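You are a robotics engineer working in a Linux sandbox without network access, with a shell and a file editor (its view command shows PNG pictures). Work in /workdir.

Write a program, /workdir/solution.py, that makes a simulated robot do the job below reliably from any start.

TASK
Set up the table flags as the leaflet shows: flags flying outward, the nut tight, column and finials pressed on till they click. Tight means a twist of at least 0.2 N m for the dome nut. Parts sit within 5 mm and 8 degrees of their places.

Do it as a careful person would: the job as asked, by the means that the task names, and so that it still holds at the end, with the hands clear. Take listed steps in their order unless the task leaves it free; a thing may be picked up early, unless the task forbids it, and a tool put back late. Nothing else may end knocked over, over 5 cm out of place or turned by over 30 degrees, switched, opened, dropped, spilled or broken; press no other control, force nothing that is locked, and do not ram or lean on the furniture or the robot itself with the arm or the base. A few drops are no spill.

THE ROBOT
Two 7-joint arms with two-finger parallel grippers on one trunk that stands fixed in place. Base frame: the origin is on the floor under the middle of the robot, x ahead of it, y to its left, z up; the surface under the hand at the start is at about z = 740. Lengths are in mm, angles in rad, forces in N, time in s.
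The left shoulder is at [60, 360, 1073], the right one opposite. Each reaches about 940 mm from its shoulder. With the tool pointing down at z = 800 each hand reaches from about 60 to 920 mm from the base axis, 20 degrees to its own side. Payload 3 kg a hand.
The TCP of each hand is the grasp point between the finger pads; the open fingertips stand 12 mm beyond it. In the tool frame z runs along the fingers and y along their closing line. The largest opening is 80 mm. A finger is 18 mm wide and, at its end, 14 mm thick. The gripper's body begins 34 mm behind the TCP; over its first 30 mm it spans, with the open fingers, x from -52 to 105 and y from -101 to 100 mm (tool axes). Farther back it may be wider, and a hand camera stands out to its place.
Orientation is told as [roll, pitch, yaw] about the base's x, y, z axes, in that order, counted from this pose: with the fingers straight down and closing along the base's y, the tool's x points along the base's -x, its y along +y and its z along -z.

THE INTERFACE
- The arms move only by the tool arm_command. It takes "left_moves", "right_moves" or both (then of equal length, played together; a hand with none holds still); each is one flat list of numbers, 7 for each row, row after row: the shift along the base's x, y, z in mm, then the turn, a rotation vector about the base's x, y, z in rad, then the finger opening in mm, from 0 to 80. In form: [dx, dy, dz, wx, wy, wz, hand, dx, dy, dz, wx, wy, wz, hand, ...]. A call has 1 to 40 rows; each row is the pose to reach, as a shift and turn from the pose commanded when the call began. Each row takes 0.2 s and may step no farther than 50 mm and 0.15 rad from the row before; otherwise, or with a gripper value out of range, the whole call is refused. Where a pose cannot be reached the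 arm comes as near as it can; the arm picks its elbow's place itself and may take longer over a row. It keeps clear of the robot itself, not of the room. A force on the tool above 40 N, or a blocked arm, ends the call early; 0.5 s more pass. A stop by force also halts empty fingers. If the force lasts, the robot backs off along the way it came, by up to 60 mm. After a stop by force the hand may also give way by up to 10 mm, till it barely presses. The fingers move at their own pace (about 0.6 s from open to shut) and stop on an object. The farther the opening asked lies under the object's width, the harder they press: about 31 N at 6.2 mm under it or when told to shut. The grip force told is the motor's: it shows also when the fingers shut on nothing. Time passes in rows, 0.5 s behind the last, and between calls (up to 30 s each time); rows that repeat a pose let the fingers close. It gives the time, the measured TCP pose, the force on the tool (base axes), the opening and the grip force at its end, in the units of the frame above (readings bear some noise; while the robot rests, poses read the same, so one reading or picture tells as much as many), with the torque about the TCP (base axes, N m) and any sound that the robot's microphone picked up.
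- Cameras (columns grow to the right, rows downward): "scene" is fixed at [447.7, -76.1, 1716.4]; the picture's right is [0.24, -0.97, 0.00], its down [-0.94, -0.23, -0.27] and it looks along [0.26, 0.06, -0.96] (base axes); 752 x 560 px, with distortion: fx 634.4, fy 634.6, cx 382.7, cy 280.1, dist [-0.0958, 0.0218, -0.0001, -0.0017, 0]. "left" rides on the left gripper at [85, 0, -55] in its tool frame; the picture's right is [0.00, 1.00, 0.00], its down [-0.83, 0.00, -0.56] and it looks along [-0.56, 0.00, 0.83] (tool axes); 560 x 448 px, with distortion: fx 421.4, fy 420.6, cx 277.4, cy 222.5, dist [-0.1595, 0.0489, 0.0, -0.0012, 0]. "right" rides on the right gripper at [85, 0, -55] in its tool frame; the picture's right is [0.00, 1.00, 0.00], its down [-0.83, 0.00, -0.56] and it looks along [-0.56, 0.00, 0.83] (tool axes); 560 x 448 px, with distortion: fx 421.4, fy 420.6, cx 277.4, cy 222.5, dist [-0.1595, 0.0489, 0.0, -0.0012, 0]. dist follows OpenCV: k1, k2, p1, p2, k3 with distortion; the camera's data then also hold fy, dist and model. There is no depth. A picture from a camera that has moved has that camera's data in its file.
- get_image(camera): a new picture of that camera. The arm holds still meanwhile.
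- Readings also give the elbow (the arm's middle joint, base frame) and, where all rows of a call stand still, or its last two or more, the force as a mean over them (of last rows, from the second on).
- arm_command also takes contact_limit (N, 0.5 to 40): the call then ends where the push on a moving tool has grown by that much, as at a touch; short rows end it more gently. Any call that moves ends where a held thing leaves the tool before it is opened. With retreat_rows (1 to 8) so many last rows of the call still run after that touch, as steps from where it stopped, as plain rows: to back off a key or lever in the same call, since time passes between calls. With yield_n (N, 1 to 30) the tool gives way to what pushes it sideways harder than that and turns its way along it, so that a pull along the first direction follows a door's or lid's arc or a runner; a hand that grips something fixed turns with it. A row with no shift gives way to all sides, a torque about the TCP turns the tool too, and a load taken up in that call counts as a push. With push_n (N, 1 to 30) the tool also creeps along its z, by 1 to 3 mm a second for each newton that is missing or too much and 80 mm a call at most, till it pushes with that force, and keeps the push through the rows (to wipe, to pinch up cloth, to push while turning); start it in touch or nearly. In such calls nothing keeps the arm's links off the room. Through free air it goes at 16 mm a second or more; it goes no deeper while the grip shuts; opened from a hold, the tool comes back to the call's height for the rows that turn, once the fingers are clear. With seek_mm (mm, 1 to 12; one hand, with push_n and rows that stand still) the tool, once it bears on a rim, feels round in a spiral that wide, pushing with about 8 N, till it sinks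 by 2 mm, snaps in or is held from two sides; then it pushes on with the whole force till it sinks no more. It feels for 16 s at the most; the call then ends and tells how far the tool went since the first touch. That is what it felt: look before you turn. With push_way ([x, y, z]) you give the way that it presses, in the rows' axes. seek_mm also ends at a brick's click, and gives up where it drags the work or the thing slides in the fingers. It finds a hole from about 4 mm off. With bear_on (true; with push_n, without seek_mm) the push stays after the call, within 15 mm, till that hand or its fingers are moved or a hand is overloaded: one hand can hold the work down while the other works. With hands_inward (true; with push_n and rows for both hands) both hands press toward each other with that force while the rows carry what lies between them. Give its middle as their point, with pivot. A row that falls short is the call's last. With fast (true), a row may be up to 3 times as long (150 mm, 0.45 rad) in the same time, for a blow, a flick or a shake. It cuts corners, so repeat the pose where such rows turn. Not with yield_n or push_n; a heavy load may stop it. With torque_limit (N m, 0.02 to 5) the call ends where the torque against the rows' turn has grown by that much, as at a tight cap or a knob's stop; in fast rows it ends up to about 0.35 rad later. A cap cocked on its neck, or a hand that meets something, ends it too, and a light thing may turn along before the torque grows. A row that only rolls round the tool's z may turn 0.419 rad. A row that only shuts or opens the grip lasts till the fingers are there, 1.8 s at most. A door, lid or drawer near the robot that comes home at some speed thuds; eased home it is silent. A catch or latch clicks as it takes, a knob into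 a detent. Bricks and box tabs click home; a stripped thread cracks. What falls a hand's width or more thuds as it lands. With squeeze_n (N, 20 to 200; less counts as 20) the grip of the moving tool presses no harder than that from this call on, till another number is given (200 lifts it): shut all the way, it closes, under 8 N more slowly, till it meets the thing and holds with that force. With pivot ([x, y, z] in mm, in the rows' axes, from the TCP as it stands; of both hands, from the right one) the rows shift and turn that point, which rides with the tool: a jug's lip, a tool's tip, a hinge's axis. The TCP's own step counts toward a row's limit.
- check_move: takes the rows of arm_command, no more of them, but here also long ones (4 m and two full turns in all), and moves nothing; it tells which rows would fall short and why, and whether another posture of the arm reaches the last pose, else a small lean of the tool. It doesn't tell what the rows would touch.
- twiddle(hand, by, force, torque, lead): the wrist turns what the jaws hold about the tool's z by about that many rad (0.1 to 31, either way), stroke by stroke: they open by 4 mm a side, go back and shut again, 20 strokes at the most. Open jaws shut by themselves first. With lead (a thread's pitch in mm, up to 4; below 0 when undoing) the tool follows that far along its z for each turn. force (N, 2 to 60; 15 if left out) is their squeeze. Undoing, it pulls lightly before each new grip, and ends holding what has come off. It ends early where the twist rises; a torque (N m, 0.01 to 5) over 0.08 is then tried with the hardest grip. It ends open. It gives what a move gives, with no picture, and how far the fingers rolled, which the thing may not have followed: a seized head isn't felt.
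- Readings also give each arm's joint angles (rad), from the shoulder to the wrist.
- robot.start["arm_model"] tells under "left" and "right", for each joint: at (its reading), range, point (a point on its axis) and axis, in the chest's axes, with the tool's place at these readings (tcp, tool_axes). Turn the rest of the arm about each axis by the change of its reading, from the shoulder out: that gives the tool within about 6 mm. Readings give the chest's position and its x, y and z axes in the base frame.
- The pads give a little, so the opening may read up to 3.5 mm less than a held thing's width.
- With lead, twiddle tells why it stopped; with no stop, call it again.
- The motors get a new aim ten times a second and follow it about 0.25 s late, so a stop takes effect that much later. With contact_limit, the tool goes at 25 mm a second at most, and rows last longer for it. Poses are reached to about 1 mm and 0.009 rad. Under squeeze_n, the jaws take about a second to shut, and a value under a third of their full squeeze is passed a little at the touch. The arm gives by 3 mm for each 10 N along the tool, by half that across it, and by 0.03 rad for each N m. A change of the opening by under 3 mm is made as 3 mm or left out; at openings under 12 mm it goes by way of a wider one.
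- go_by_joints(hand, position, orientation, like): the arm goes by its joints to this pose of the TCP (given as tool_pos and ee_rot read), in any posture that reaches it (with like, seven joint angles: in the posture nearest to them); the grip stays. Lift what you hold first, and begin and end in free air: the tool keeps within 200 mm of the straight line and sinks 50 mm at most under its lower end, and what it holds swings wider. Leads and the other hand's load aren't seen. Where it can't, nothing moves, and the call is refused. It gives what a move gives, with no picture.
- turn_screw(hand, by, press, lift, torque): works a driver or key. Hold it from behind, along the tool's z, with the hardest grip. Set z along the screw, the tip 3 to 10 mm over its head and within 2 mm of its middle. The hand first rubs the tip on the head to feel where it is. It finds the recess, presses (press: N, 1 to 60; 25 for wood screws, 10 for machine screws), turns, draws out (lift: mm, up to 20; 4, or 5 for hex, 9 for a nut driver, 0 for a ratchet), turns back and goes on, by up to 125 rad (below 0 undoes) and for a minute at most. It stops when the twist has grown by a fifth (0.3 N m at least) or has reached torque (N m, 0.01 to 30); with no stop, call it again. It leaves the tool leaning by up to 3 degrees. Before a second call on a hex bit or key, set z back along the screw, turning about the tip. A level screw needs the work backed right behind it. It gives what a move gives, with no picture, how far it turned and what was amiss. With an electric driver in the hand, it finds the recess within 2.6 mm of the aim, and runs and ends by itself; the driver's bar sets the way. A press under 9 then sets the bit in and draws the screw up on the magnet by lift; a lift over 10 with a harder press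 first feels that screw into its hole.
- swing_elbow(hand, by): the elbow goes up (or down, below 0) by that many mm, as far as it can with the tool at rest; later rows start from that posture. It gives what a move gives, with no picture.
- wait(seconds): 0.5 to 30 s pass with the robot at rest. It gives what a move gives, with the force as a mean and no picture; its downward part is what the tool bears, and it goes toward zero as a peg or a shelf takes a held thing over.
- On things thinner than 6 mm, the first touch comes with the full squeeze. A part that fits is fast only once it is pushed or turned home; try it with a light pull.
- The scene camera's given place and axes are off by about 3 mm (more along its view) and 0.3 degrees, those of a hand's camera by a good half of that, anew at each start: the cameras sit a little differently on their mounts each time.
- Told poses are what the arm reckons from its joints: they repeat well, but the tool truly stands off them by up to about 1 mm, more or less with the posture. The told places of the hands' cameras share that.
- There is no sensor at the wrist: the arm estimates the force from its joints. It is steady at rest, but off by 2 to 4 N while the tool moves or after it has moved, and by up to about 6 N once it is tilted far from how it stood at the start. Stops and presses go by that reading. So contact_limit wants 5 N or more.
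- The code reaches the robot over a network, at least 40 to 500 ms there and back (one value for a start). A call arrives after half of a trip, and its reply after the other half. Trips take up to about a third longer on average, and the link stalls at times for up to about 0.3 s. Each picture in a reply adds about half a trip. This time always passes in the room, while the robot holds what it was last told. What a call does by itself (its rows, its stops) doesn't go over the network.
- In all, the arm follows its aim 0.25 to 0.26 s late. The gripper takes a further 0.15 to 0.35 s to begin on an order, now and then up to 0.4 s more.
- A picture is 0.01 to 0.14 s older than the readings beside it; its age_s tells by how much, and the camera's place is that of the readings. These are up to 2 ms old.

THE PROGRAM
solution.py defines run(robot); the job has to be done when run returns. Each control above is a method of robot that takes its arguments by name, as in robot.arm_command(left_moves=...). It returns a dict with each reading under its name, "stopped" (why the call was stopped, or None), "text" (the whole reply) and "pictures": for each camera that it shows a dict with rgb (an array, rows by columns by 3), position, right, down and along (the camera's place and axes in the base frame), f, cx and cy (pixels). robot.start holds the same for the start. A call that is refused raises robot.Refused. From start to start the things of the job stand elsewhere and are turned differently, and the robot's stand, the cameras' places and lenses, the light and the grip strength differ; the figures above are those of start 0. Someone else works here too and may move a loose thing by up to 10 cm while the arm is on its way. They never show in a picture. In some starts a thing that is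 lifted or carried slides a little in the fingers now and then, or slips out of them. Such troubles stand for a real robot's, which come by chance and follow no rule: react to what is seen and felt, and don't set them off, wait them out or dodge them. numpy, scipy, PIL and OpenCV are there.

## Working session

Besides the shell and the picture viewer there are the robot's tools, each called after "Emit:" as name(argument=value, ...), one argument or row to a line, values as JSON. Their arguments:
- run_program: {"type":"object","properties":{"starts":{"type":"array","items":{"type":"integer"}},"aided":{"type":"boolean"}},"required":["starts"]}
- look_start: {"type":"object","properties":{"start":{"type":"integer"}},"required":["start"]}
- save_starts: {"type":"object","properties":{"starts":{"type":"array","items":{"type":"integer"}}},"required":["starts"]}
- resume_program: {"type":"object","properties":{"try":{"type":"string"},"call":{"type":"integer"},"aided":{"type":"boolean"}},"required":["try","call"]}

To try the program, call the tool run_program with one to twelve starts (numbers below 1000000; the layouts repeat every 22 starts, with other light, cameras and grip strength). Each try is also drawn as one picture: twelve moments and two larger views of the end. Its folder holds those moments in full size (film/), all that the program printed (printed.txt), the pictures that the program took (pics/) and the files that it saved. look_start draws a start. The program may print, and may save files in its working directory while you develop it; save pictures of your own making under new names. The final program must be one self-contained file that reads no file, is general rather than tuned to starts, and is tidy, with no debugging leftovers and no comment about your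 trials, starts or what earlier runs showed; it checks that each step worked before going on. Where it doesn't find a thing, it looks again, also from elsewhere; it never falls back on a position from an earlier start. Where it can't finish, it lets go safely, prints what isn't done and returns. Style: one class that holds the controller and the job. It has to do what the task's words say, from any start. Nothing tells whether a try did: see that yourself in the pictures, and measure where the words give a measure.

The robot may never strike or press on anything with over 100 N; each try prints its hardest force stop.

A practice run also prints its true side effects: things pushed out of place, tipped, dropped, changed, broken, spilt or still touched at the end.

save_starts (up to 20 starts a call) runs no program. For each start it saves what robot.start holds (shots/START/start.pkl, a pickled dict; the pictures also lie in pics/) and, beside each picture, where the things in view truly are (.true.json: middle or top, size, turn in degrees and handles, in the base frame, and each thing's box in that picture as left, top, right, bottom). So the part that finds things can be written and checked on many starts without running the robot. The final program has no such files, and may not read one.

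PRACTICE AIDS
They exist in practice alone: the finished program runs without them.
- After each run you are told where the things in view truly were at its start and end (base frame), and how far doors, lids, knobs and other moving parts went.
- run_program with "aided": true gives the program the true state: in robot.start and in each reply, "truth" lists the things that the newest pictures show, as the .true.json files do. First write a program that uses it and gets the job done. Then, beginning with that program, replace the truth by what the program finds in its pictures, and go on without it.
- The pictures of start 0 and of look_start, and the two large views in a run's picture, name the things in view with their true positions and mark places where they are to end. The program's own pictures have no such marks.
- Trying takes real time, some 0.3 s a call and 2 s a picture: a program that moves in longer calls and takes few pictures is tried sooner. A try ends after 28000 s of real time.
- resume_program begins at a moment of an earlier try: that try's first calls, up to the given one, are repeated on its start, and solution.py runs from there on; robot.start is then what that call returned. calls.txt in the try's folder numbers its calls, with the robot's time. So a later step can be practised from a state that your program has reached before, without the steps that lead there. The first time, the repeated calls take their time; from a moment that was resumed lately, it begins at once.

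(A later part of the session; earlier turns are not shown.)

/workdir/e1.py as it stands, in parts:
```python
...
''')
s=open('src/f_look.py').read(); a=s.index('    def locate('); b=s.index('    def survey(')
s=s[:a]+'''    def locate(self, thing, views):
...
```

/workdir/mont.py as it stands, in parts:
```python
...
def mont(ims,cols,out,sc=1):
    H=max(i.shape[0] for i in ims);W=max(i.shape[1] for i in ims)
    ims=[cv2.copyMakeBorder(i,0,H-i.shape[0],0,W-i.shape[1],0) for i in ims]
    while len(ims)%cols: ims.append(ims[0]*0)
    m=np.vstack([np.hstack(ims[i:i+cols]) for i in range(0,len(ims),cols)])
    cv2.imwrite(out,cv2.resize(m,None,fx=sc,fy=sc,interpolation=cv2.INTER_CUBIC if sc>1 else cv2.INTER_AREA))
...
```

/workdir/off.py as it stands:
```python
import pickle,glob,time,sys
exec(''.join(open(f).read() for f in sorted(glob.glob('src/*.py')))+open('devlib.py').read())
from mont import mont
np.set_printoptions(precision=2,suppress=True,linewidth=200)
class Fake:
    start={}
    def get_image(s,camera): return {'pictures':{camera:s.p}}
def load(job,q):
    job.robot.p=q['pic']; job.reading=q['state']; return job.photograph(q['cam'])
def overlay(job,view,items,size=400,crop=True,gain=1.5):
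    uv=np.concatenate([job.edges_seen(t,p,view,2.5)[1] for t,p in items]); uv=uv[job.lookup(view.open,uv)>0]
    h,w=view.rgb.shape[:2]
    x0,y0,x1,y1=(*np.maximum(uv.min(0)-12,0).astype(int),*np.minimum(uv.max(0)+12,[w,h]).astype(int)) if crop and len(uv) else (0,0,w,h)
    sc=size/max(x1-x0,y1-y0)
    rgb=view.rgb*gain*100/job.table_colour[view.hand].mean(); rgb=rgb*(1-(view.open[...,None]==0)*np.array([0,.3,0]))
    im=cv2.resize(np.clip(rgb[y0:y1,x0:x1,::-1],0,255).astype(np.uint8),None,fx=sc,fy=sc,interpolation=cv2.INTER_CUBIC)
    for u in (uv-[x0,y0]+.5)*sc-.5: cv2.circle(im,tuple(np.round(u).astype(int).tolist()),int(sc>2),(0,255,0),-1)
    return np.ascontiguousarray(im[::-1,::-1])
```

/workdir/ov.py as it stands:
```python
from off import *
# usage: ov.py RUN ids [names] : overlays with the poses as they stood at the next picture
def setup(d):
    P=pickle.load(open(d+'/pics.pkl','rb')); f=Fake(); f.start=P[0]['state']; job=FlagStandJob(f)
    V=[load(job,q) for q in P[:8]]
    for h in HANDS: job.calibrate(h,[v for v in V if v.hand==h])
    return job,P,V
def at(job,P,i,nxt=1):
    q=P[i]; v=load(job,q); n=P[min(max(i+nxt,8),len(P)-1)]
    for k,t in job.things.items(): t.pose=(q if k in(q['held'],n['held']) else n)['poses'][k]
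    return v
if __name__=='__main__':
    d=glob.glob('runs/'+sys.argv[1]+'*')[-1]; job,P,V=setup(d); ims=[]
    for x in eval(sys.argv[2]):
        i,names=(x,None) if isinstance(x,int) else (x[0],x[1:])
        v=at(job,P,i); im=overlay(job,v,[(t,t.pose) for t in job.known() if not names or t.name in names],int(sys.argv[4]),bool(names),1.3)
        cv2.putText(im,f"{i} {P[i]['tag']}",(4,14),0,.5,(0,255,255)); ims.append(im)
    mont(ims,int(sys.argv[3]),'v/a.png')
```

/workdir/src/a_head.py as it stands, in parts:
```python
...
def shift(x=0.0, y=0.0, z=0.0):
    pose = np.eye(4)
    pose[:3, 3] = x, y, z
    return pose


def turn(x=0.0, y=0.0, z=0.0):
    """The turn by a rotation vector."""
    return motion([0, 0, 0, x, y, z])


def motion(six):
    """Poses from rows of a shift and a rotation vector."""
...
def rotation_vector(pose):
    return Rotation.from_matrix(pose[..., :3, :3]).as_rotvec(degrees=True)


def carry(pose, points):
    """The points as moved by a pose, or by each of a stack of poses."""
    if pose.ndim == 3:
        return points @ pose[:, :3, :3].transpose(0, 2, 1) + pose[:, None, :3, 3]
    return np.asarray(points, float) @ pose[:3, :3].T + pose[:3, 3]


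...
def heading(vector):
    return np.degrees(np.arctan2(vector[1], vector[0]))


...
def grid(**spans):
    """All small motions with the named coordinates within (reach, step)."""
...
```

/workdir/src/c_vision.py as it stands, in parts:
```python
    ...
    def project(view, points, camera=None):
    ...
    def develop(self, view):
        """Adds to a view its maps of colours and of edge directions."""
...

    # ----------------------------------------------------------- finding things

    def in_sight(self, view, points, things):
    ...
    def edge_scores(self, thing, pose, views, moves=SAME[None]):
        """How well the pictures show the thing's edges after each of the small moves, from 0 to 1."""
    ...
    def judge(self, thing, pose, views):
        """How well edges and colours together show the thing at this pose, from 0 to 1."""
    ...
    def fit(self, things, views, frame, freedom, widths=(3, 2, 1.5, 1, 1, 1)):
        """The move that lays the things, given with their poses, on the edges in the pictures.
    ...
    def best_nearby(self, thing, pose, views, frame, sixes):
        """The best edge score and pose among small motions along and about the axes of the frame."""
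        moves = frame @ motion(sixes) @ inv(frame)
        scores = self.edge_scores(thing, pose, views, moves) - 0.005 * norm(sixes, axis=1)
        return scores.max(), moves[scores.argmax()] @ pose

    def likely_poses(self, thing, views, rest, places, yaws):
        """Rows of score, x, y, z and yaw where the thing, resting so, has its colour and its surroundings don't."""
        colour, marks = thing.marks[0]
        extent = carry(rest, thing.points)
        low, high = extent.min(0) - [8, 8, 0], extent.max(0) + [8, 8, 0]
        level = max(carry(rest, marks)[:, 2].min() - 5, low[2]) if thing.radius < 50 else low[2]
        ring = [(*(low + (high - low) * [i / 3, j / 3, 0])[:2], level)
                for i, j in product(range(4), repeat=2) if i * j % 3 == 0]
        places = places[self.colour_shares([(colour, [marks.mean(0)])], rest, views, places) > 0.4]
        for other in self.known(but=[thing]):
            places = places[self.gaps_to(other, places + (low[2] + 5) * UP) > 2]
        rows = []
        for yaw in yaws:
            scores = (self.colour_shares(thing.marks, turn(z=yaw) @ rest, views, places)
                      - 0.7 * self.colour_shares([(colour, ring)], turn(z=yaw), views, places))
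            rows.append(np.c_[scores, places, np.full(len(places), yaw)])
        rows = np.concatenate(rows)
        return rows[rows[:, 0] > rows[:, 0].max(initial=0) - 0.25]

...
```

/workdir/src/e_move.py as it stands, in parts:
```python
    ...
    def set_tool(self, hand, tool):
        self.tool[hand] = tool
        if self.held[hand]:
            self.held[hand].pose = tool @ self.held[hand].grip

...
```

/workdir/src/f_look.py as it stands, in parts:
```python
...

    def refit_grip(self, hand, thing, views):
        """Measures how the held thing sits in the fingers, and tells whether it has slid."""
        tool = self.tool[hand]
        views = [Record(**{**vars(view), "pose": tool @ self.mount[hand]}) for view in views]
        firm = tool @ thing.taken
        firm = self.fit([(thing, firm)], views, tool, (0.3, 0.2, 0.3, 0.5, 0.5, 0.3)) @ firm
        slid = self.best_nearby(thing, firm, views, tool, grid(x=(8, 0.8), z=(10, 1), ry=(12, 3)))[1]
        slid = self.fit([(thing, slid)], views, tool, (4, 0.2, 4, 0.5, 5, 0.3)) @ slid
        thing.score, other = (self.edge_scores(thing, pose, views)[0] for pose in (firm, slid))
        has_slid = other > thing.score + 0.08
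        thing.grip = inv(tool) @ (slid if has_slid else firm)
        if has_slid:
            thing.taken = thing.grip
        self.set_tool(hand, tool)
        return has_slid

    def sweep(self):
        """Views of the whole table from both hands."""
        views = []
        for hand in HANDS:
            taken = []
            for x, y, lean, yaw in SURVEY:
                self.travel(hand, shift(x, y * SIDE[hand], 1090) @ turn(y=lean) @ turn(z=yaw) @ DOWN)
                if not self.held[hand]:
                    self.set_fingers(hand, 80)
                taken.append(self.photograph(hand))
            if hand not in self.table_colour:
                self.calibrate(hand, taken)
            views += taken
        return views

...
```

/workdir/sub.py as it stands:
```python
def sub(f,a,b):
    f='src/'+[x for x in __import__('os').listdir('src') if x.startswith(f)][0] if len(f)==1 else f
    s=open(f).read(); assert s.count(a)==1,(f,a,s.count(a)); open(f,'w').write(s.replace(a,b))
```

```bash
cd /workdir && head -32 runs/026_start0/printed.txt | cut -c1-170 | grep -v "^pre\|^park\|^t "
```

```text
hor -90 90 left err [-0.1 -0.1 -0.6] 0.3 q [0.09, 0.17, 0.26, 2.18, 1.79, 1.3, -2.38] el [ 188.  327. 1372.] F [2.9, 0.5, -0.1] None
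t100 right err [-0.1  0.8  0.9] 0.3 q [0.53, 0.17, 0.09, 1.52, -0.01, 1.45, -0.95] el [ 171. -285. 1371.] F [-0.2, 1.0, -0.6] None
t60 right err [0.5 0.1 0.4] 0.6 q [0.53, 0.16, 0.09, 1.63, -0.02, 1.35, -0.94] el [ 170. -286. 1371.] F [-1.4, -0.9, -0.2] None
t40 right err [-0.1 -0.7 -0.8] 0.4 q [0.53, 0.16, 0.09, 1.69, -0.01, 1.28, -0.95] el [ 169. -287. 1372.] F [-2.2, 0.3, 0.6] None
t30 right err [-0.3  0.3 -0.2] 0.4 q [0.53, 0.17, 0.09, 1.7, -0.01, 1.27, -0.95] el [ 172. -286. 1371.] F [-0.9, -0.3, 0.4] None
t24 right err [0.  0.1 0.5] 0.3 q [0.53, 0.17, 0.1, 1.71, -0.02, 1.26, -0.94] el [ 172. -285. 1371.] F [-1.2, -0.1, 0.7] None
back left err [ 0.2  0.1 -0.2] 0.4 q [0.37, 0.2, 0.28, 1.74, -0.05, 1.21, -0.91] el [ 183.  289. 1367.] F [1.4, -0.5, 0.8] None
hor 0 90 left err [-0.4 -0.6  0.5] 0.4 q [0.19, 0.16, 0.16, 2.18, 1.79, 1.31, -0.8] el [ 186.  323. 1372.] F [1.5, 1.2, -1.2] None
back left err [ 0.1 -0.3 -1. ] 0.3 q [0.45, 0.2, 0.19, 1.75, -0.04, 1.2, 0.65] el [ 180.  285. 1367.] F [0.2, 0.4, -0.2] None
hor -180 90 left err [-0.  -0.9  0.5] 0.5 q [-0.94, 1.52, 1.62, 2.3, 0.06, 0.21, -3.14] el [ 313.  565. 1093.] F [2.8, 0.6, -0.7] None
back left err [ 0.4  0.1 -0.5] 0.4 q [-0.36, 0.39, 1.14, 1.74, -0.37, 1.26, -2.27] el [ 228.  344. 1352.] F [1.9, 0.1, 0.9] None
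hor -90 110 left err [-0.2 -0.1  0.1] 0.3 q [-0.71, 0.62, 1.12, 2.16, 1.7, 1.24, -2.62] el [ 269.  441. 1310.] F [4.3, 0.7, -1.4] None
t100 right err [-0.1  0.5 -0.3] 0.2 q [0.54, 0.17, 0.08, 1.52, -0.01, 1.45, -0.95] el [ 172. -285. 1370.] F [-0.7, -0.9, -1.6] None
t60 right err [ 0.1 -0.  -0.3] 0.1 q [0.54, 0.16, 0.08, 1.63, -0.01, 1.35, -0.95] el [ 170. -286. 1371.] F [-0.1, -1.0, -0.8] None
t40 right err [ 0.2 -0.7  0.4] 0.2 q [0.54, 0.17, 0.09, 1.68, -0.01, 1.3, -0.95] el [ 171. -286. 1371.] F [-1.8, 0.2, -1.7] None
t30 right err [-0.1  0.3 -0.1] 0.4 q [0.54, 0.17, 0.09, 1.7, -0.02, 1.28, -0.94] el [ 172. -285. 1371.] F [-1.5, -0.4, -0.5] None
t24 right err [-0.2 -0.3  0.6] 0.1 q [0.53, 0.17, 0.09, 1.71, -0.02, 1.26, -0.95] el [ 172. -285. 1371.] F [-1.6, 0.1, 1.0] None
t14 right err [0.3 0.9 7.3] 0.3 q [0.53, 0.17, 0.09, 1.72, -0.02, 1.25, -0.95] el [ 172. -285. 1370.] F [-2.4, 1.3, 13.3] None
back left err [0.2 0.3 0.5] 0.3 q [-0.16, 0.28, 0.87, 1.75, -0.22, 1.22, -0.8] el [ 205.  320. 1363.] F [0.9, -0.7, 1.0] None
```

```bash
cd /workdir && rm -rf src_bak2 && cp -r src src_bak2 && python3 - <<'E'
from sub import sub
sub('c','''    # ----------------------------------------------------------- finding things
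''','''    def shrunk(self, view, times):
        """A coarser copy of a view."""
        rgb = cv2.resize(view.rgb, None, fx=1 / times, fy=1 / times, interpolation=cv2.INTER_AREA)
        view = Record(**{**vars(view), "rgb": rgb, "focal": view.focal / times, "centre": (view.centre + 0.5) / times - 0.5})
        self.develop(view)
        return view

    # ----------------------------------------------------------- finding things
''')
sub('c','''    def likely_poses(self''','''    def hunt(self, thing, pose, views, frame, reach, times):
        """The best score and pose within a wide reach along and about the axes of the frame, from coarse views on."""
        coarse = [self.shrunk(view, times) for view in views]
        shares = np.random.default_rng(0).uniform(-1, 1, (2500, 6)) * np.linspace(0, 1, 2500)[:, None] ** 0.2
        scores = self.edge_scores(thing, pose, coarse, frame @ motion(shares * reach) @ inv(frame))
        found = []
        for _ in range(6):
            best = shares[scores.argmax()]
            scores[norm((shares - best) * np.greater(reach, 1), axis=1) < 0.3] = -1
            near = frame @ motion(best * reach)
            guess = near @ inv(frame) @ pose
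            guess = self.fit([(thing, guess)], coarse, near, np.divide(reach, 2), (2, 1.5, 1)) @ guess
            guess = self.fit([(thing, guess)], views, near, np.divide(reach, 2)) @ guess
            found.append((self.judge(thing, guess, views), guess))
        return max(found, key=first)

    def likely_poses(self''')
s=open('src/f_look.py').read()
a=s.index('    def refit_grip'); b=s.index('    def sweep')
s=s[:a]+'''    def refit_grip(self, hand, thing, views):
        """Measures how the held thing sits in the fingers, and tells whether it has slid."""
        tool, grasp = self.tool[hand], inv(thing.taken)
        views = [Record(**{**vars(view), "tool": tool, "pose": tool @ self.mount[hand]}) for view in views]
        firm = tool @ thing.taken
        frame = firm @ shift(*carry(grasp, [0, 0, 5.5])) @ turn(z=heading(grasp[:, 1]) - 90)
        swivel = 12 if thing.kind == "flag" else 0.01
        score, slid = self.hunt(thing, firm, views, frame, (12, 0.1, 18, 0.2, 32, swivel), 4)
        firm = self.best_nearby(thing, firm, views, frame, grid(rz=(swivel, 0.3)))[1]
        firm = self.fit([(thing, firm)], views, frame, (0.3, 0.2, 0.3, 0.5, 0.5, 0.3)) @ firm
        thing.score = self.judge(thing, firm, views)
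        has_slid = score > thing.score + 0.05
        thing.grip = inv(tool) @ (slid if has_slid else firm)
        if has_slid:
            thing.taken, thing.score = thing.grip, score
        self.set_tool(hand, tool)
        return has_slid

'''+s[b:]
open('src/f_look.py','w').write(s)
E
cat > gb.py <<'E'
from ov import *
from multiprocessing import Pool
# in-hand benchmark: gb.py RUNPREFIX nviews [kinds]
def one(d):
    job,P,V=setup(d); out=[]; rng=np.random.default_rng(int(d.split('start')[1])); seen=set()
    for i,q in enumerate(P[:-1]):
        if q['held'] and q['tag'].startswith(('insert','held')) and q['tag'] not in seen:
            seen.add(q['tag']); t=job.things[q['held']]; h=q['cam']
            if KINDS and t.kind not in KINDS: continue
            vs=[at(job,P,j,0) for j in range(i,i+NV) if P[j]['tag']==q['tag']]; job.held[h]=t; g0=t.grip=t.taken=inv(job.tool[h])@t.pose
            H=job.hunt; res=[]
            job.hunt=lambda *a:res.append(H(*a)) or (0,None); job.refit_grip(h,t,vs); job.hunt=H; ref=t.pose; s0=t.score; E=[]
            err=lambda p:(norm((inv(ref)@p)[:2,3]),(inv(ref)@p)[2,3],norm(rotation_vector(inv(ref)@p)[:2]))
            for k in range(2):
                m=rng.uniform([-6,0,0,0,-25,0],[6,0,13,0,25,0])*[k,1,1,1,k,1]; t.taken=inv(motion(m))@g0; t0=time.process_time(); job.refit_grip(h,t,vs); E.append(err(t.pose))
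            job.held[h]=None; out.append((t.kind,d[14:]+':'+str(i),s0,res[0][0]-s0,err(res[0][1]),E,time.process_time()-t0))
    return out
NV=int(sys.argv[2]); KINDS=sys.argv[3:]
if __name__=='__main__':
    cv2.setNumThreads(1); A=sum(Pool(2).map(one,sorted(glob.glob('runs/'+sys.argv[1]+'*'))),[])
    f=lambda e:'%.1f,%.1f,%.0f'%e
    for k in sorted({a[0] for a in A}):
        B=[a for a in A if a[0]==k]; print(k,len(B),'s0 %.2f..%.2f'%(min(a[2] for a in B),max(a[2] for a in B)),'t %.1f'%B[0][6],'median',np.median([e for a in B for e in a[5]],0))
        print('   gain',*[f"[{a[1]} +{a[3]:.2f} {f(a[4])}]" for a in B if a[3]>0.03]); print('   bad',*[f"[{a[1]}/{k} {f(e)}]" for a in B for k,e in enumerate(a[5]) if e[0]>1.2 or abs(e[1])>2.5 or e[2]>4])
E
export OMP_NUM_THREADS=1 OPENBLAS_NUM_THREADS=1; time python3 gb.py 024 2; python3 gb.py 025 1 flag
```

```text
column 10 s0 0.29..0.48 t 0.3 median [0.54 0.82 0.78]
   gain [17:13 +0.22 1.0,1.0,1] [5:16 +0.03 0.2,0.2,2]
   bad [14:28/0 8.9,5.3,29] [14:28/1 26.8,30.6,41] [17:13/0 1.3,6.1,0] [17:13/1 1.7,0.8,2] [21:19/0 0.2,9.1,0] [21:19/1 1.6,1.2,4] [3:16/0 2.3,2.1,4]
finial 15 s0 0.36..0.55 t 0.2 median [ 4.45  0.43 20.48]
   gain [14:73 +0.08 13.6,-10.2,47] [20:56 +0.06 5.7,15.0,13]
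   bad [11:51/0 4.9,16.4,4] [11:51/1 6.1,15.0,1] [11:56/0 5.9,-4.3,21] [11:56/1 11.0,11.2,11] [12:61/0 1.0,19.3,5] [12:61/1 13.4,-0.5,26] [14:73/0 4.1,-6.4,19] [14:73/1 2.1,-2.1,33] [14:78/1 0.4,17.7,23] [17:51/0 7.3,-3.0,20] [17:51/1 2.2,4.9,47] [17:56/0 10.2,-0.2,21] [17:56/1 5.2,8.3,49] [20:51/0 9.7,-2.0,18] [20:51/1 1.8,4.2,47] [20:56/0 6.7,14.4,13] [20:56/1 0.1,18.4,15] [21:54/0 8.9,-13.4,31] [21:54/1 2.2,5.6,50] [21:59/0 8.4,-2.1,22] [3:51/0 11.9,-0.4,29] [3:51/1 7.7,7.8,29] [5:54/1 0.8,4.2,48] [5:59/0 9.2,-0.6,22] [5:59/1 3.3,3.5,3]
flag 17 s0 0.24..0.72 t 0.5 median [ 3.71 -1.55  4.6 ]
   gain [11:46 +0.12 17.1,24.5,10] [12:41 +0.03 15.6,17.2,18] [12:46 +0.03 11.9,12.2,16] [14:63 +0.10 6.8,-14.6,9] [18:41 +0.36 31.0,-20.7,20] [20:41 +0.06 0.4,-6.1,2] [20:46 +0.05 0.9,-2.8,2] [21:49 +0.11 15.2,21.0,16]
   bad [11:41/0 1.2,5.7,2] [11:46/0 17.9,25.7,8] [11:46/1 20.2,6.7,22] [12:41/0 1.2,-5.4,1] [12:41/1 4.3,4.9,6] [12:46/0 24.0,28.2,29] [12:46/1 25.3,30.0,30] [14:63/0 1.5,-1.8,5] [14:63/1 8.8,-2.9,13] [17:41/0 2.0,-7.0,0] [17:41/1 9.3,-4.5,10] [17:46/0 3.7,4.4,11] [17:46/1 12.2,5.6,12] [18:41/0 24.2,-11.0,22] [18:41/1 60.4,-4.8,44] [20:41/0 0.9,-5.2,1] [20:41/1 15.4,14.8,20] [20:46/1 1.0,-3.0,2] [21:44/0 0.3,7.1,0] [21:44/1 12.4,10.6,11] [21:49/0 4.4,-6.1,5] [21:49/1 15.0,20.6,17] [3:46/1 8.0,-12.4,13] [5:44/0 3.8,-5.5,4] [5:44/1 3.5,-6.1,4] [5:49/0 7.8,7.4,18] [5:49/1 0.7,9.1,3]
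nut 9 s0 0.28..0.38 t 0.4 median [0.44 2.39 0.98]
   gain [20:26 +0.06 4.3,15.2,11]
   bad [12:26/1 14.6,17.4,16] [14:48/1 0.8,4.5,41] [17:23/0 1.2,20.2,1] [17:23/1 0.4,21.3,4] [20:26/0 2.1,18.9,1] [20:26/1 0.5,19.9,4] [21:29/0 4.4,27.9,21] [21:29/1 0.4,22.9,10] [5:26/1 1.6,18.2,16]
pole 18 s0 0.28..0.64 t 0.3 median [ 0.36 -0.55  0.14]
   gain [12:36 +0.27 1.2,-10.5,1]
   bad [11:36/1 6.0,-1.6,3] [12:36/0 18.4,-9.1,11] [12:36/1 1.3,-10.2,1] [14:53/0 4.4,-2.9,1] [14:53/1 6.0,-3.1,2] [18:31/1 6.3,-2.8,2] [3:31/0 2.8,-2.5,0] [5:31/1 1.1,-2.6,1]
sign 7 s0 0.67..0.81 t 0.3 median [0.27 0.55 0.48]
   gain
   bad [14:83/0 0.6,2.6,1] [14:83/1 6.1,20.7,8] [21:64/1 6.6,19.6,10]
yoke 10 s0 0.55..0.69 t 0.4 median [0.44 0.33 0.85]
   gain [18:21 +0.03 1.2,-1.7,4] [3:21 +0.04 0.1,0.5,1] [5:21 +0.10 0.4,0.0,1]
   bad [11:21/0 9.7,22.9,0] [11:21/1 10.6,17.2,5] [17:18/0 8.9,20.2,3] [18:21/1 1.3,-1.7,4] [3:21/0 0.2,5.9,7] [5:21/1 1.4,-1.4,4] [7:31/1 4.9,24.9,10]
flag 12 s0 0.48..0.71 t 0.2 median [1.14 0.25 1.75]
   gain [26:34 +0.09 0.3,0.0,1] [28:29 +0.04 1.1,-1.9,3] [32:29 +0.03 1.9,-3.1,3] [41:28 +0.05 0.8,0.4,9]
   bad [23:32/0 1.1,3.1,1] [23:32/1 1.5,-0.9,0] [26:34/1 14.4,-15.0,21] [28:29/0 0.3,-1.6,12] [28:29/1 1.4,-2.3,3] [32:29/0 1.9,-3.2,3] [32:29/1 0.2,-1.3,11] [32:32/0 1.0,-2.4,6] [37:31/1 3.7,4.7,0] [37:34/1 8.4,11.7,7] [41:28/0 1.4,-2.5,3] [41:28/1 0.7,0.3,9] [41:31/0 1.6,6.0,1] [41:31/1 39.4,6.1,42]
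real	1m0.395s
user	1m49.348s
sys	0m2.106s
```

```bash
cd /workdir && export OMP_NUM_THREADS=1; python3 - <<'E'
from ov import *
ims=[]
for r,i in (('024_start11',51),('024_start17',13),('024_start20',26),('024_start11',21),('024_start12',36),('024_start18',41),('025_start28',29),('025_start41',31),('025_start26',34)):
    job,P,V=setup('runs/'+r); v=at(job,P,i,0); t=job.things[P[i]['held']]
    ims.append(overlay(job,v,[(t,t.pose)],480,False,1.3))
mont(ims,3,'v/a.png')
E
```

```text
(no output)
```

View /workdir/v/a.png

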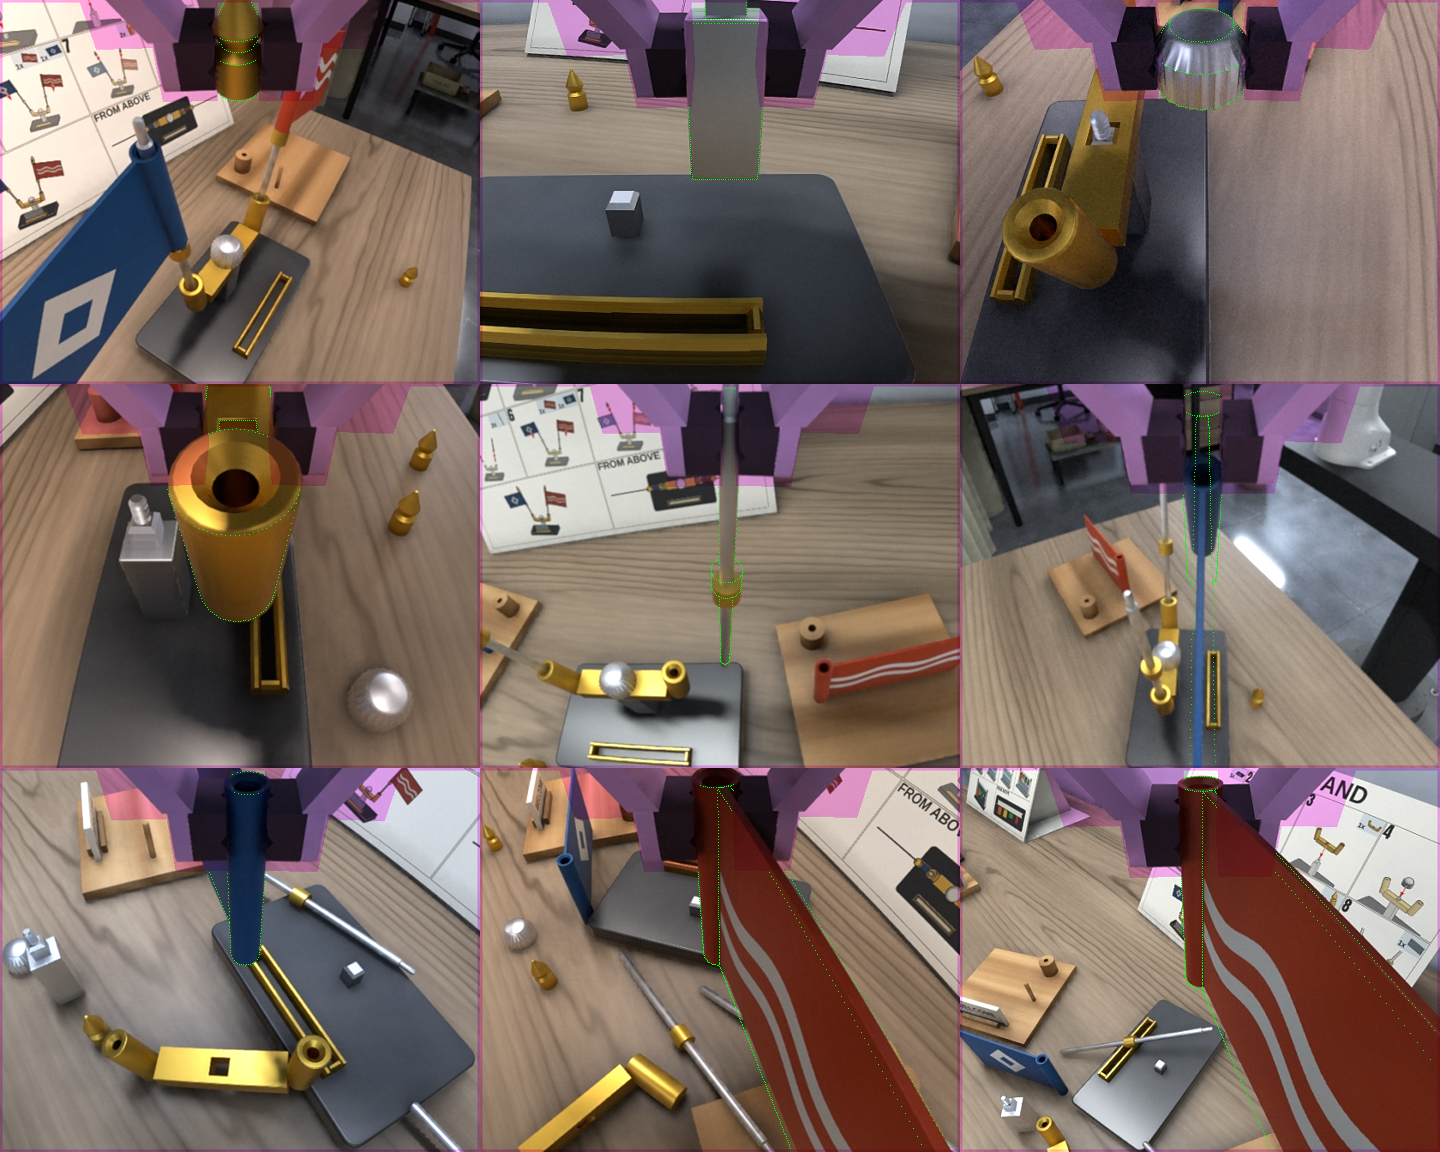

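```bash
cd /workdir && python3 - <<'E'
from sub import sub
sub('f','''        swivel = 12 if thing.kind == "flag" else 0.01
        score, slid = self.hunt(thing, firm, views, frame, (12, 0.1, 18, 0.2, 32, swivel), 4)
''','''        swivel = 8 if thing.kind == "flag" else 0.01
        sag = np.clip(carry(inv(frame) @ firm, thing.middle)[0], -16, 16)
        sunk = frame @ shift(z=-8) @ turn(y=sag) @ inv(frame) @ firm
        score, slid = self.hunt(thing, sunk, views, frame, (0.8, 0.1, 10, 0.2, 10 + abs(sag) / 2, swivel), 3)
''')
sub('gb.py','m=rng.uniform([-6,0,0,0,-25,0],[6,0,13,0,25,0])*[k,1,1,1,k,1]; t.taken=inv(motion(m))@g0;',
 "G=inv(g0); F=shift(*carry(G,[0,0,5.5]))@turn(z=heading(G[:,1])-90); cx=carry(inv(F),t.middle)[0]; m=[rng.uniform(-.5,.5),0,-rng.uniform(3,7 if t.kind in('nut','yoke','finial') else 13),0,k*(np.sign(cx)*rng.uniform(5,28) if abs(cx)>5 else rng.uniform(-6,6)),0]; t.taken=g0@F@inv(motion(m))@inv(F);")
E
export OMP_NUM_THREADS=1 OPENBLAS_NUM_THREADS=1; time python3 gb.py 024 2; python3 gb.py 025 1 flag
```

```text
column 10 s0 0.29..0.48 t 0.4 median [0.25 0.31 0.33]
   gain [5:16 +0.03 0.2,0.1,2]
   bad [17:13/0 0.6,3.7,1] [17:13/1 0.8,4.5,2] [21:19/0 0.2,9.0,0]
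finial 15 s0 0.36..0.55 t 0.3 median [0.18 0.12 1.13]
   gain
   bad
flag 17 s0 0.24..0.72 t 0.5 median [ 2.3  -0.62  2.85]
   gain [12:41 +0.06 1.7,-4.5,0] [14:63 +0.10 6.0,-13.2,7] [18:41 +0.37 23.9,-10.6,22] [20:41 +0.08 0.4,-9.2,2] [20:46 +0.05 0.9,-2.7,2] [21:44 +0.04 7.5,-11.5,9] [21:49 +0.09 10.0,-14.1,11] [5:44 +0.03 2.6,-7.2,1] [5:49 +0.05 7.6,-14.2,8]
   bad [11:41/0 1.2,5.4,2] [11:41/1 7.2,-10.8,10] [11:46/0 0.9,4.9,1] [11:46/1 8.4,-12.2,11] [12:41/0 3.9,-0.9,6] [12:41/1 1.7,-4.7,1] [12:46/0 13.6,-0.2,17] [12:46/1 0.3,-4.4,3] [14:63/0 8.3,-1.9,11] [14:63/1 2.9,0.3,3] [14:68/0 0.2,5.3,1] [17:41/0 0.7,12.5,1] [17:41/1 1.1,-5.1,3] [17:46/0 1.1,5.8,2] [17:46/1 1.7,0.3,1] [18:41/0 25.0,-2.8,27] [18:41/1 16.5,-0.3,18] [20:41/0 0.1,-4.3,2] [20:41/1 19.0,14.1,23] [20:46/1 0.9,-2.9,2] [21:44/0 7.6,-11.6,10] [21:44/1 6.8,-10.3,10] [21:49/0 6.4,-4.9,8] [21:49/1 7.9,-10.7,10] [3:41/0 0.6,3.9,1] [3:46/0 1.6,10.9,2] [3:46/1 4.5,-6.9,9] [5:44/0 4.7,1.8,6] [5:44/1 4.7,-3.8,3] [5:49/0 0.4,6.0,1] [5:49/1 4.2,-8.2,8]
nut 9 s0 0.28..0.38 t 0.4 median [0.17 0.07 0.3 ]
   gain
   bad
pole 18 s0 0.28..0.64 t 0.3 median [ 0.21 -0.21  0.13]
   gain [12:36 +0.27 1.3,-9.7,0]
   bad [12:36/0 1.4,-9.7,0] [12:36/1 1.3,-9.9,0] [14:53/0 5.9,-3.1,2] [14:53/1 3.6,-1.5,1] [14:58/0 1.5,2.2,0] [18:36/0 1.8,2.9,0] [20:31/0 4.8,-3.5,2] [5:31/0 7.2,-3.7,2] [5:39/1 5.0,-2.6,2]
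sign 7 s0 0.67..0.81 t 0.3 median [0.25 0.37 0.29]
   gain [14:83 +0.03 0.4,2.1,1]
   bad
yoke 10 s0 0.55..0.69 t 0.5 median [0.27 0.02 0.56]
   gain [5:21 +0.07 0.3,-1.6,1]
   bad
flag 12 s0 0.48..0.71 t 0.2 median [1.23 0.81 1.22]
   gain
   bad [23:29/0 1.3,1.6,1] [23:32/0 1.3,3.5,1] [23:32/1 2.1,3.4,0] [28:32/0 1.3,1.8,2] [28:32/1 1.4,0.4,2] [32:29/0 1.2,-2.0,2] [32:29/1 1.9,-3.2,3] [37:31/0 3.0,3.9,0] [37:31/1 1.8,2.7,0] [37:34/0 1.6,3.0,1] [37:34/1 13.6,17.9,18] [41:31/0 1.8,7.2,1] [41:31/1 4.9,6.5,5]
real	1m6.606s
user	1m59.534s
sys	0m2.316s
```

```bash
cd /workdir && python3 - <<'E'
from sub import sub
sub('c','(2500, 6)) * np.linspace(0, 1, 2500)[:, None] ** 0.2','(10000, 6))')
sub('c','''        for _ in range(6):
            best =''','''        for _ in range(10):
            best =''')
sub('f','(0.8, 0.1, 10, 0.2, 10 + abs(sag) / 2, swivel), 3)','(0.8 + abs(sag) / 5, 0.1, 10, 0.2, 10 + abs(sag) / 2, swivel), 3)')
E
export OMP_NUM_THREADS=1 OPENBLAS_NUM_THREADS=1; python3 gb.py 024 2 pole column; python3 gb.py 025 1 flag; sed -i 's/swivel), 3)/swivel), 5)/' src/f_look.py;  python3 gb.py 025 1 flag; sed -i 's/swivel), 5)/swivel), 2)/' src/f_look.py;  python3 gb.py 025 1 flag; python3 gb.py 024 2 pole column
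```

```text
column 10 s0 0.29..0.48 t 0.7 median [0.31 0.46 0.49]
   gain
   bad [17:13/0 4.2,1.7,7] [17:13/1 4.5,1.3,10] [21:19/0 1.9,1.7,4]
pole 18 s0 0.28..0.64 t 0.7 median [ 0.21 -0.27  0.14]
   gain [12:36 +0.27 1.4,-9.9,0]
   bad [12:36/0 1.6,-9.5,0] [12:36/1 1.2,-10.4,0] [20:31/0 3.0,-2.4,1] [20:31/1 4.7,-3.6,2] [21:34/0 2.1,2.7,0] [5:39/0 1.3,1.9,0] [5:39/1 4.5,-3.3,1]
flag 12 s0 0.48..0.71 t 0.6 median [1.46 0.77 1.66]
   gain [26:34 +0.09 0.6,-0.1,1] [28:29 +0.04 1.1,-2.0,3] [32:29 +0.04 1.9,-3.2,3] [41:28 +0.04 1.1,-2.0,2]
   bad [23:32/0 1.3,3.5,1] [23:32/1 3.0,4.6,0] [26:34/1 10.6,11.9,8] [28:29/1 1.3,-2.2,3] [28:32/1 1.3,-1.3,1] [32:29/0 1.5,-2.5,3] [32:29/1 2.1,-3.5,4] [32:32/0 1.6,-3.0,3] [32:32/1 1.9,-3.5,3] [37:31/0 2.9,3.8,0] [37:31/1 2.2,3.1,0] [37:34/0 1.6,3.0,1] [37:34/1 8.4,11.2,11] [41:28/0 1.2,-2.2,3] [41:28/1 1.4,-2.5,3] [41:31/0 1.8,7.2,1] [41:31/1 3.6,4.4,7]
flag 12 s0 0.48..0.71 t 0.5 median [1.17 0.68 1.18]
   gain [28:29 +0.04 1.1,-1.9,3] [32:29 +0.04 1.9,-3.2,3] [41:28 +0.03 1.3,-2.3,3]
   bad [23:32/0 1.3,3.5,1] [23:32/1 2.2,3.8,0] [26:34/0 2.7,3.7,1] [28:29/1 4.3,-6.2,3] [28:32/0 13.8,-11.4,19] [32:29/0 2.0,-3.5,4] [32:29/1 0.6,-1.6,6] [32:32/1 1.3,-2.6,2] [37:31/0 1.5,1.6,1] [37:34/0 1.6,3.0,1] [41:28/1 1.0,0.8,8] [41:31/0 1.8,7.2,1] [41:31/1 2.6,2.9,8]
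flag 12 s0 0.48..0.71 t 0.6 median [1.43 0.79 1.72]
   gain [26:34 +0.10 0.3,-0.0,1] [28:29 +0.04 1.2,-2.0,3] [32:29 +0.03 1.9,-3.3,3] [41:28 +0.04 1.3,-2.4,3]
   bad [23:29/0 1.4,1.3,1] [23:32/0 1.3,3.5,1] [23:32/1 3.3,5.0,0] [26:31/1 3.3,4.8,0] [26:34/1 10.7,12.1,8] [28:32/1 2.9,-0.8,1] [32:29/0 2.2,-3.7,4] [32:29/1 1.8,-3.0,3] [32:32/0 1.5,-2.8,3] [32:32/1 0.4,-0.3,8] [37:31/0 3.1,4.1,0] [37:31/1 2.2,3.2,0] [37:34/0 1.6,3.0,1] [37:34/1 9.8,13.3,10] [41:28/1 1.3,-2.3,3] [41:31/1 4.1,5.2,6]
column 10 s0 0.29..0.48 t 0.9 median [0.43 0.66 0.62]
   gain [17:13 +0.09 3.1,1.3,5] [21:19 +0.06 1.8,1.6,4] [5:16 +0.03 0.2,0.1,2]
   bad [14:28/1 2.0,1.7,5] [17:13/0 1.5,4.8,2] [17:13/1 0.8,4.5,2] [21:19/0 1.8,1.6,4]
pole 18 s0 0.28..0.64 t 0.7 median [ 0.18 -0.06  0.13]
   gain [12:36 +0.27 1.2,-10.5,1]
   bad [12:36/0 1.6,-9.3,0] [12:36/1 1.1,-10.4,0] [14:53/0 5.7,-2.9,2] [20:31/1 3.0,-1.3,1] [20:36/0 1.9,-0.7,1] [21:34/0 2.1,2.7,0] [3:36/0 5.4,-2.5,2] [5:31/0 3.5,-2.3,1] [5:39/0 4.7,-2.9,2] [5:39/1 4.9,-2.8,2]
```

```bash
cd /workdir && python3 - <<'E'
from sub import sub
sub('f','(0.8 + abs(sag) / 5, 0.1, 10, 0.2, 10 + abs(sag) / 2, swivel), 2)','(0.8, 0.1, 10, 0.2, 10 + abs(sag) / 2, swivel), 3)')
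sub('f','thing.score + 0.05','thing.score + 0.1')
E
export OMP_NUM_THREADS=1; grep -h REST runs/025_start2[36]/log.txt | cut -c1-200 | head -4; python3 - <<'E'
from ov import *
ims=[]
for r in ('23','26','28','32'):
    job,P,V=setup('runs/025_start'+r)
    i=[j for j,q in enumerate(P) if q['tag'].startswith('pick sign')]
    if i: v=at(job,P,i[0]); t=job.things['sign']; ims.append(overlay(job,v,[(t,t.pose)],330,True,1.0))
    best=None
    for j in range(len(P)-8,len(P)):
        for t in P[j]['truth']:
            if t['name']=='welcome sign':
                v=load(job,P[j]); u=job.project(v,np.array(t['centre'],float)); d=norm(u-v.centre)
                if best is None or d<best[0]: best=d,v,u
    _,v,u=best; x,y=u.astype(int); ims.append(cv2.resize(v.rgb[max(y-55,0):y+55,max(x-55,0):x+55,::-1].astype(np.uint8),(330,330),interpolation=cv2.INTER_CUBIC))
mont(ims,4,'v/a.png')
E
```

```text
REST {'name': 'flag stand base', 'centre': [746.0, -20.0, 756.0], 'size': [170.0, 100.0, 32.0], 'yaw': 102.0, 'tilt': 0, 'foot_top_z': [740.0, 772.0]}
REST {'name': 'two socket yoke', 'centre': [636.0, -146.0, 760.0], 'size': [120.0, 20.0, 41.0], 'yaw': 100.0, 'tilt': 0, 'foot_top_z': [740.0, 781.0]}
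REST {'name': 'flag pole', 'centre': [764.0, -8.0, 770.0], 'size': [13.0, 13.0, 190.0], 'yaw': 60.0, 'tilt': 83, 'foot_top_z': [751.0, 789.0]}
REST {'name': 'blue flag', 'centre': [696.0, 117.0, 764.0], 'size': [122.0, 12.0, 75.0], 'yaw': 32.0, 'tilt': 90, 'foot_top_z': [738.0, 790.0]}
```

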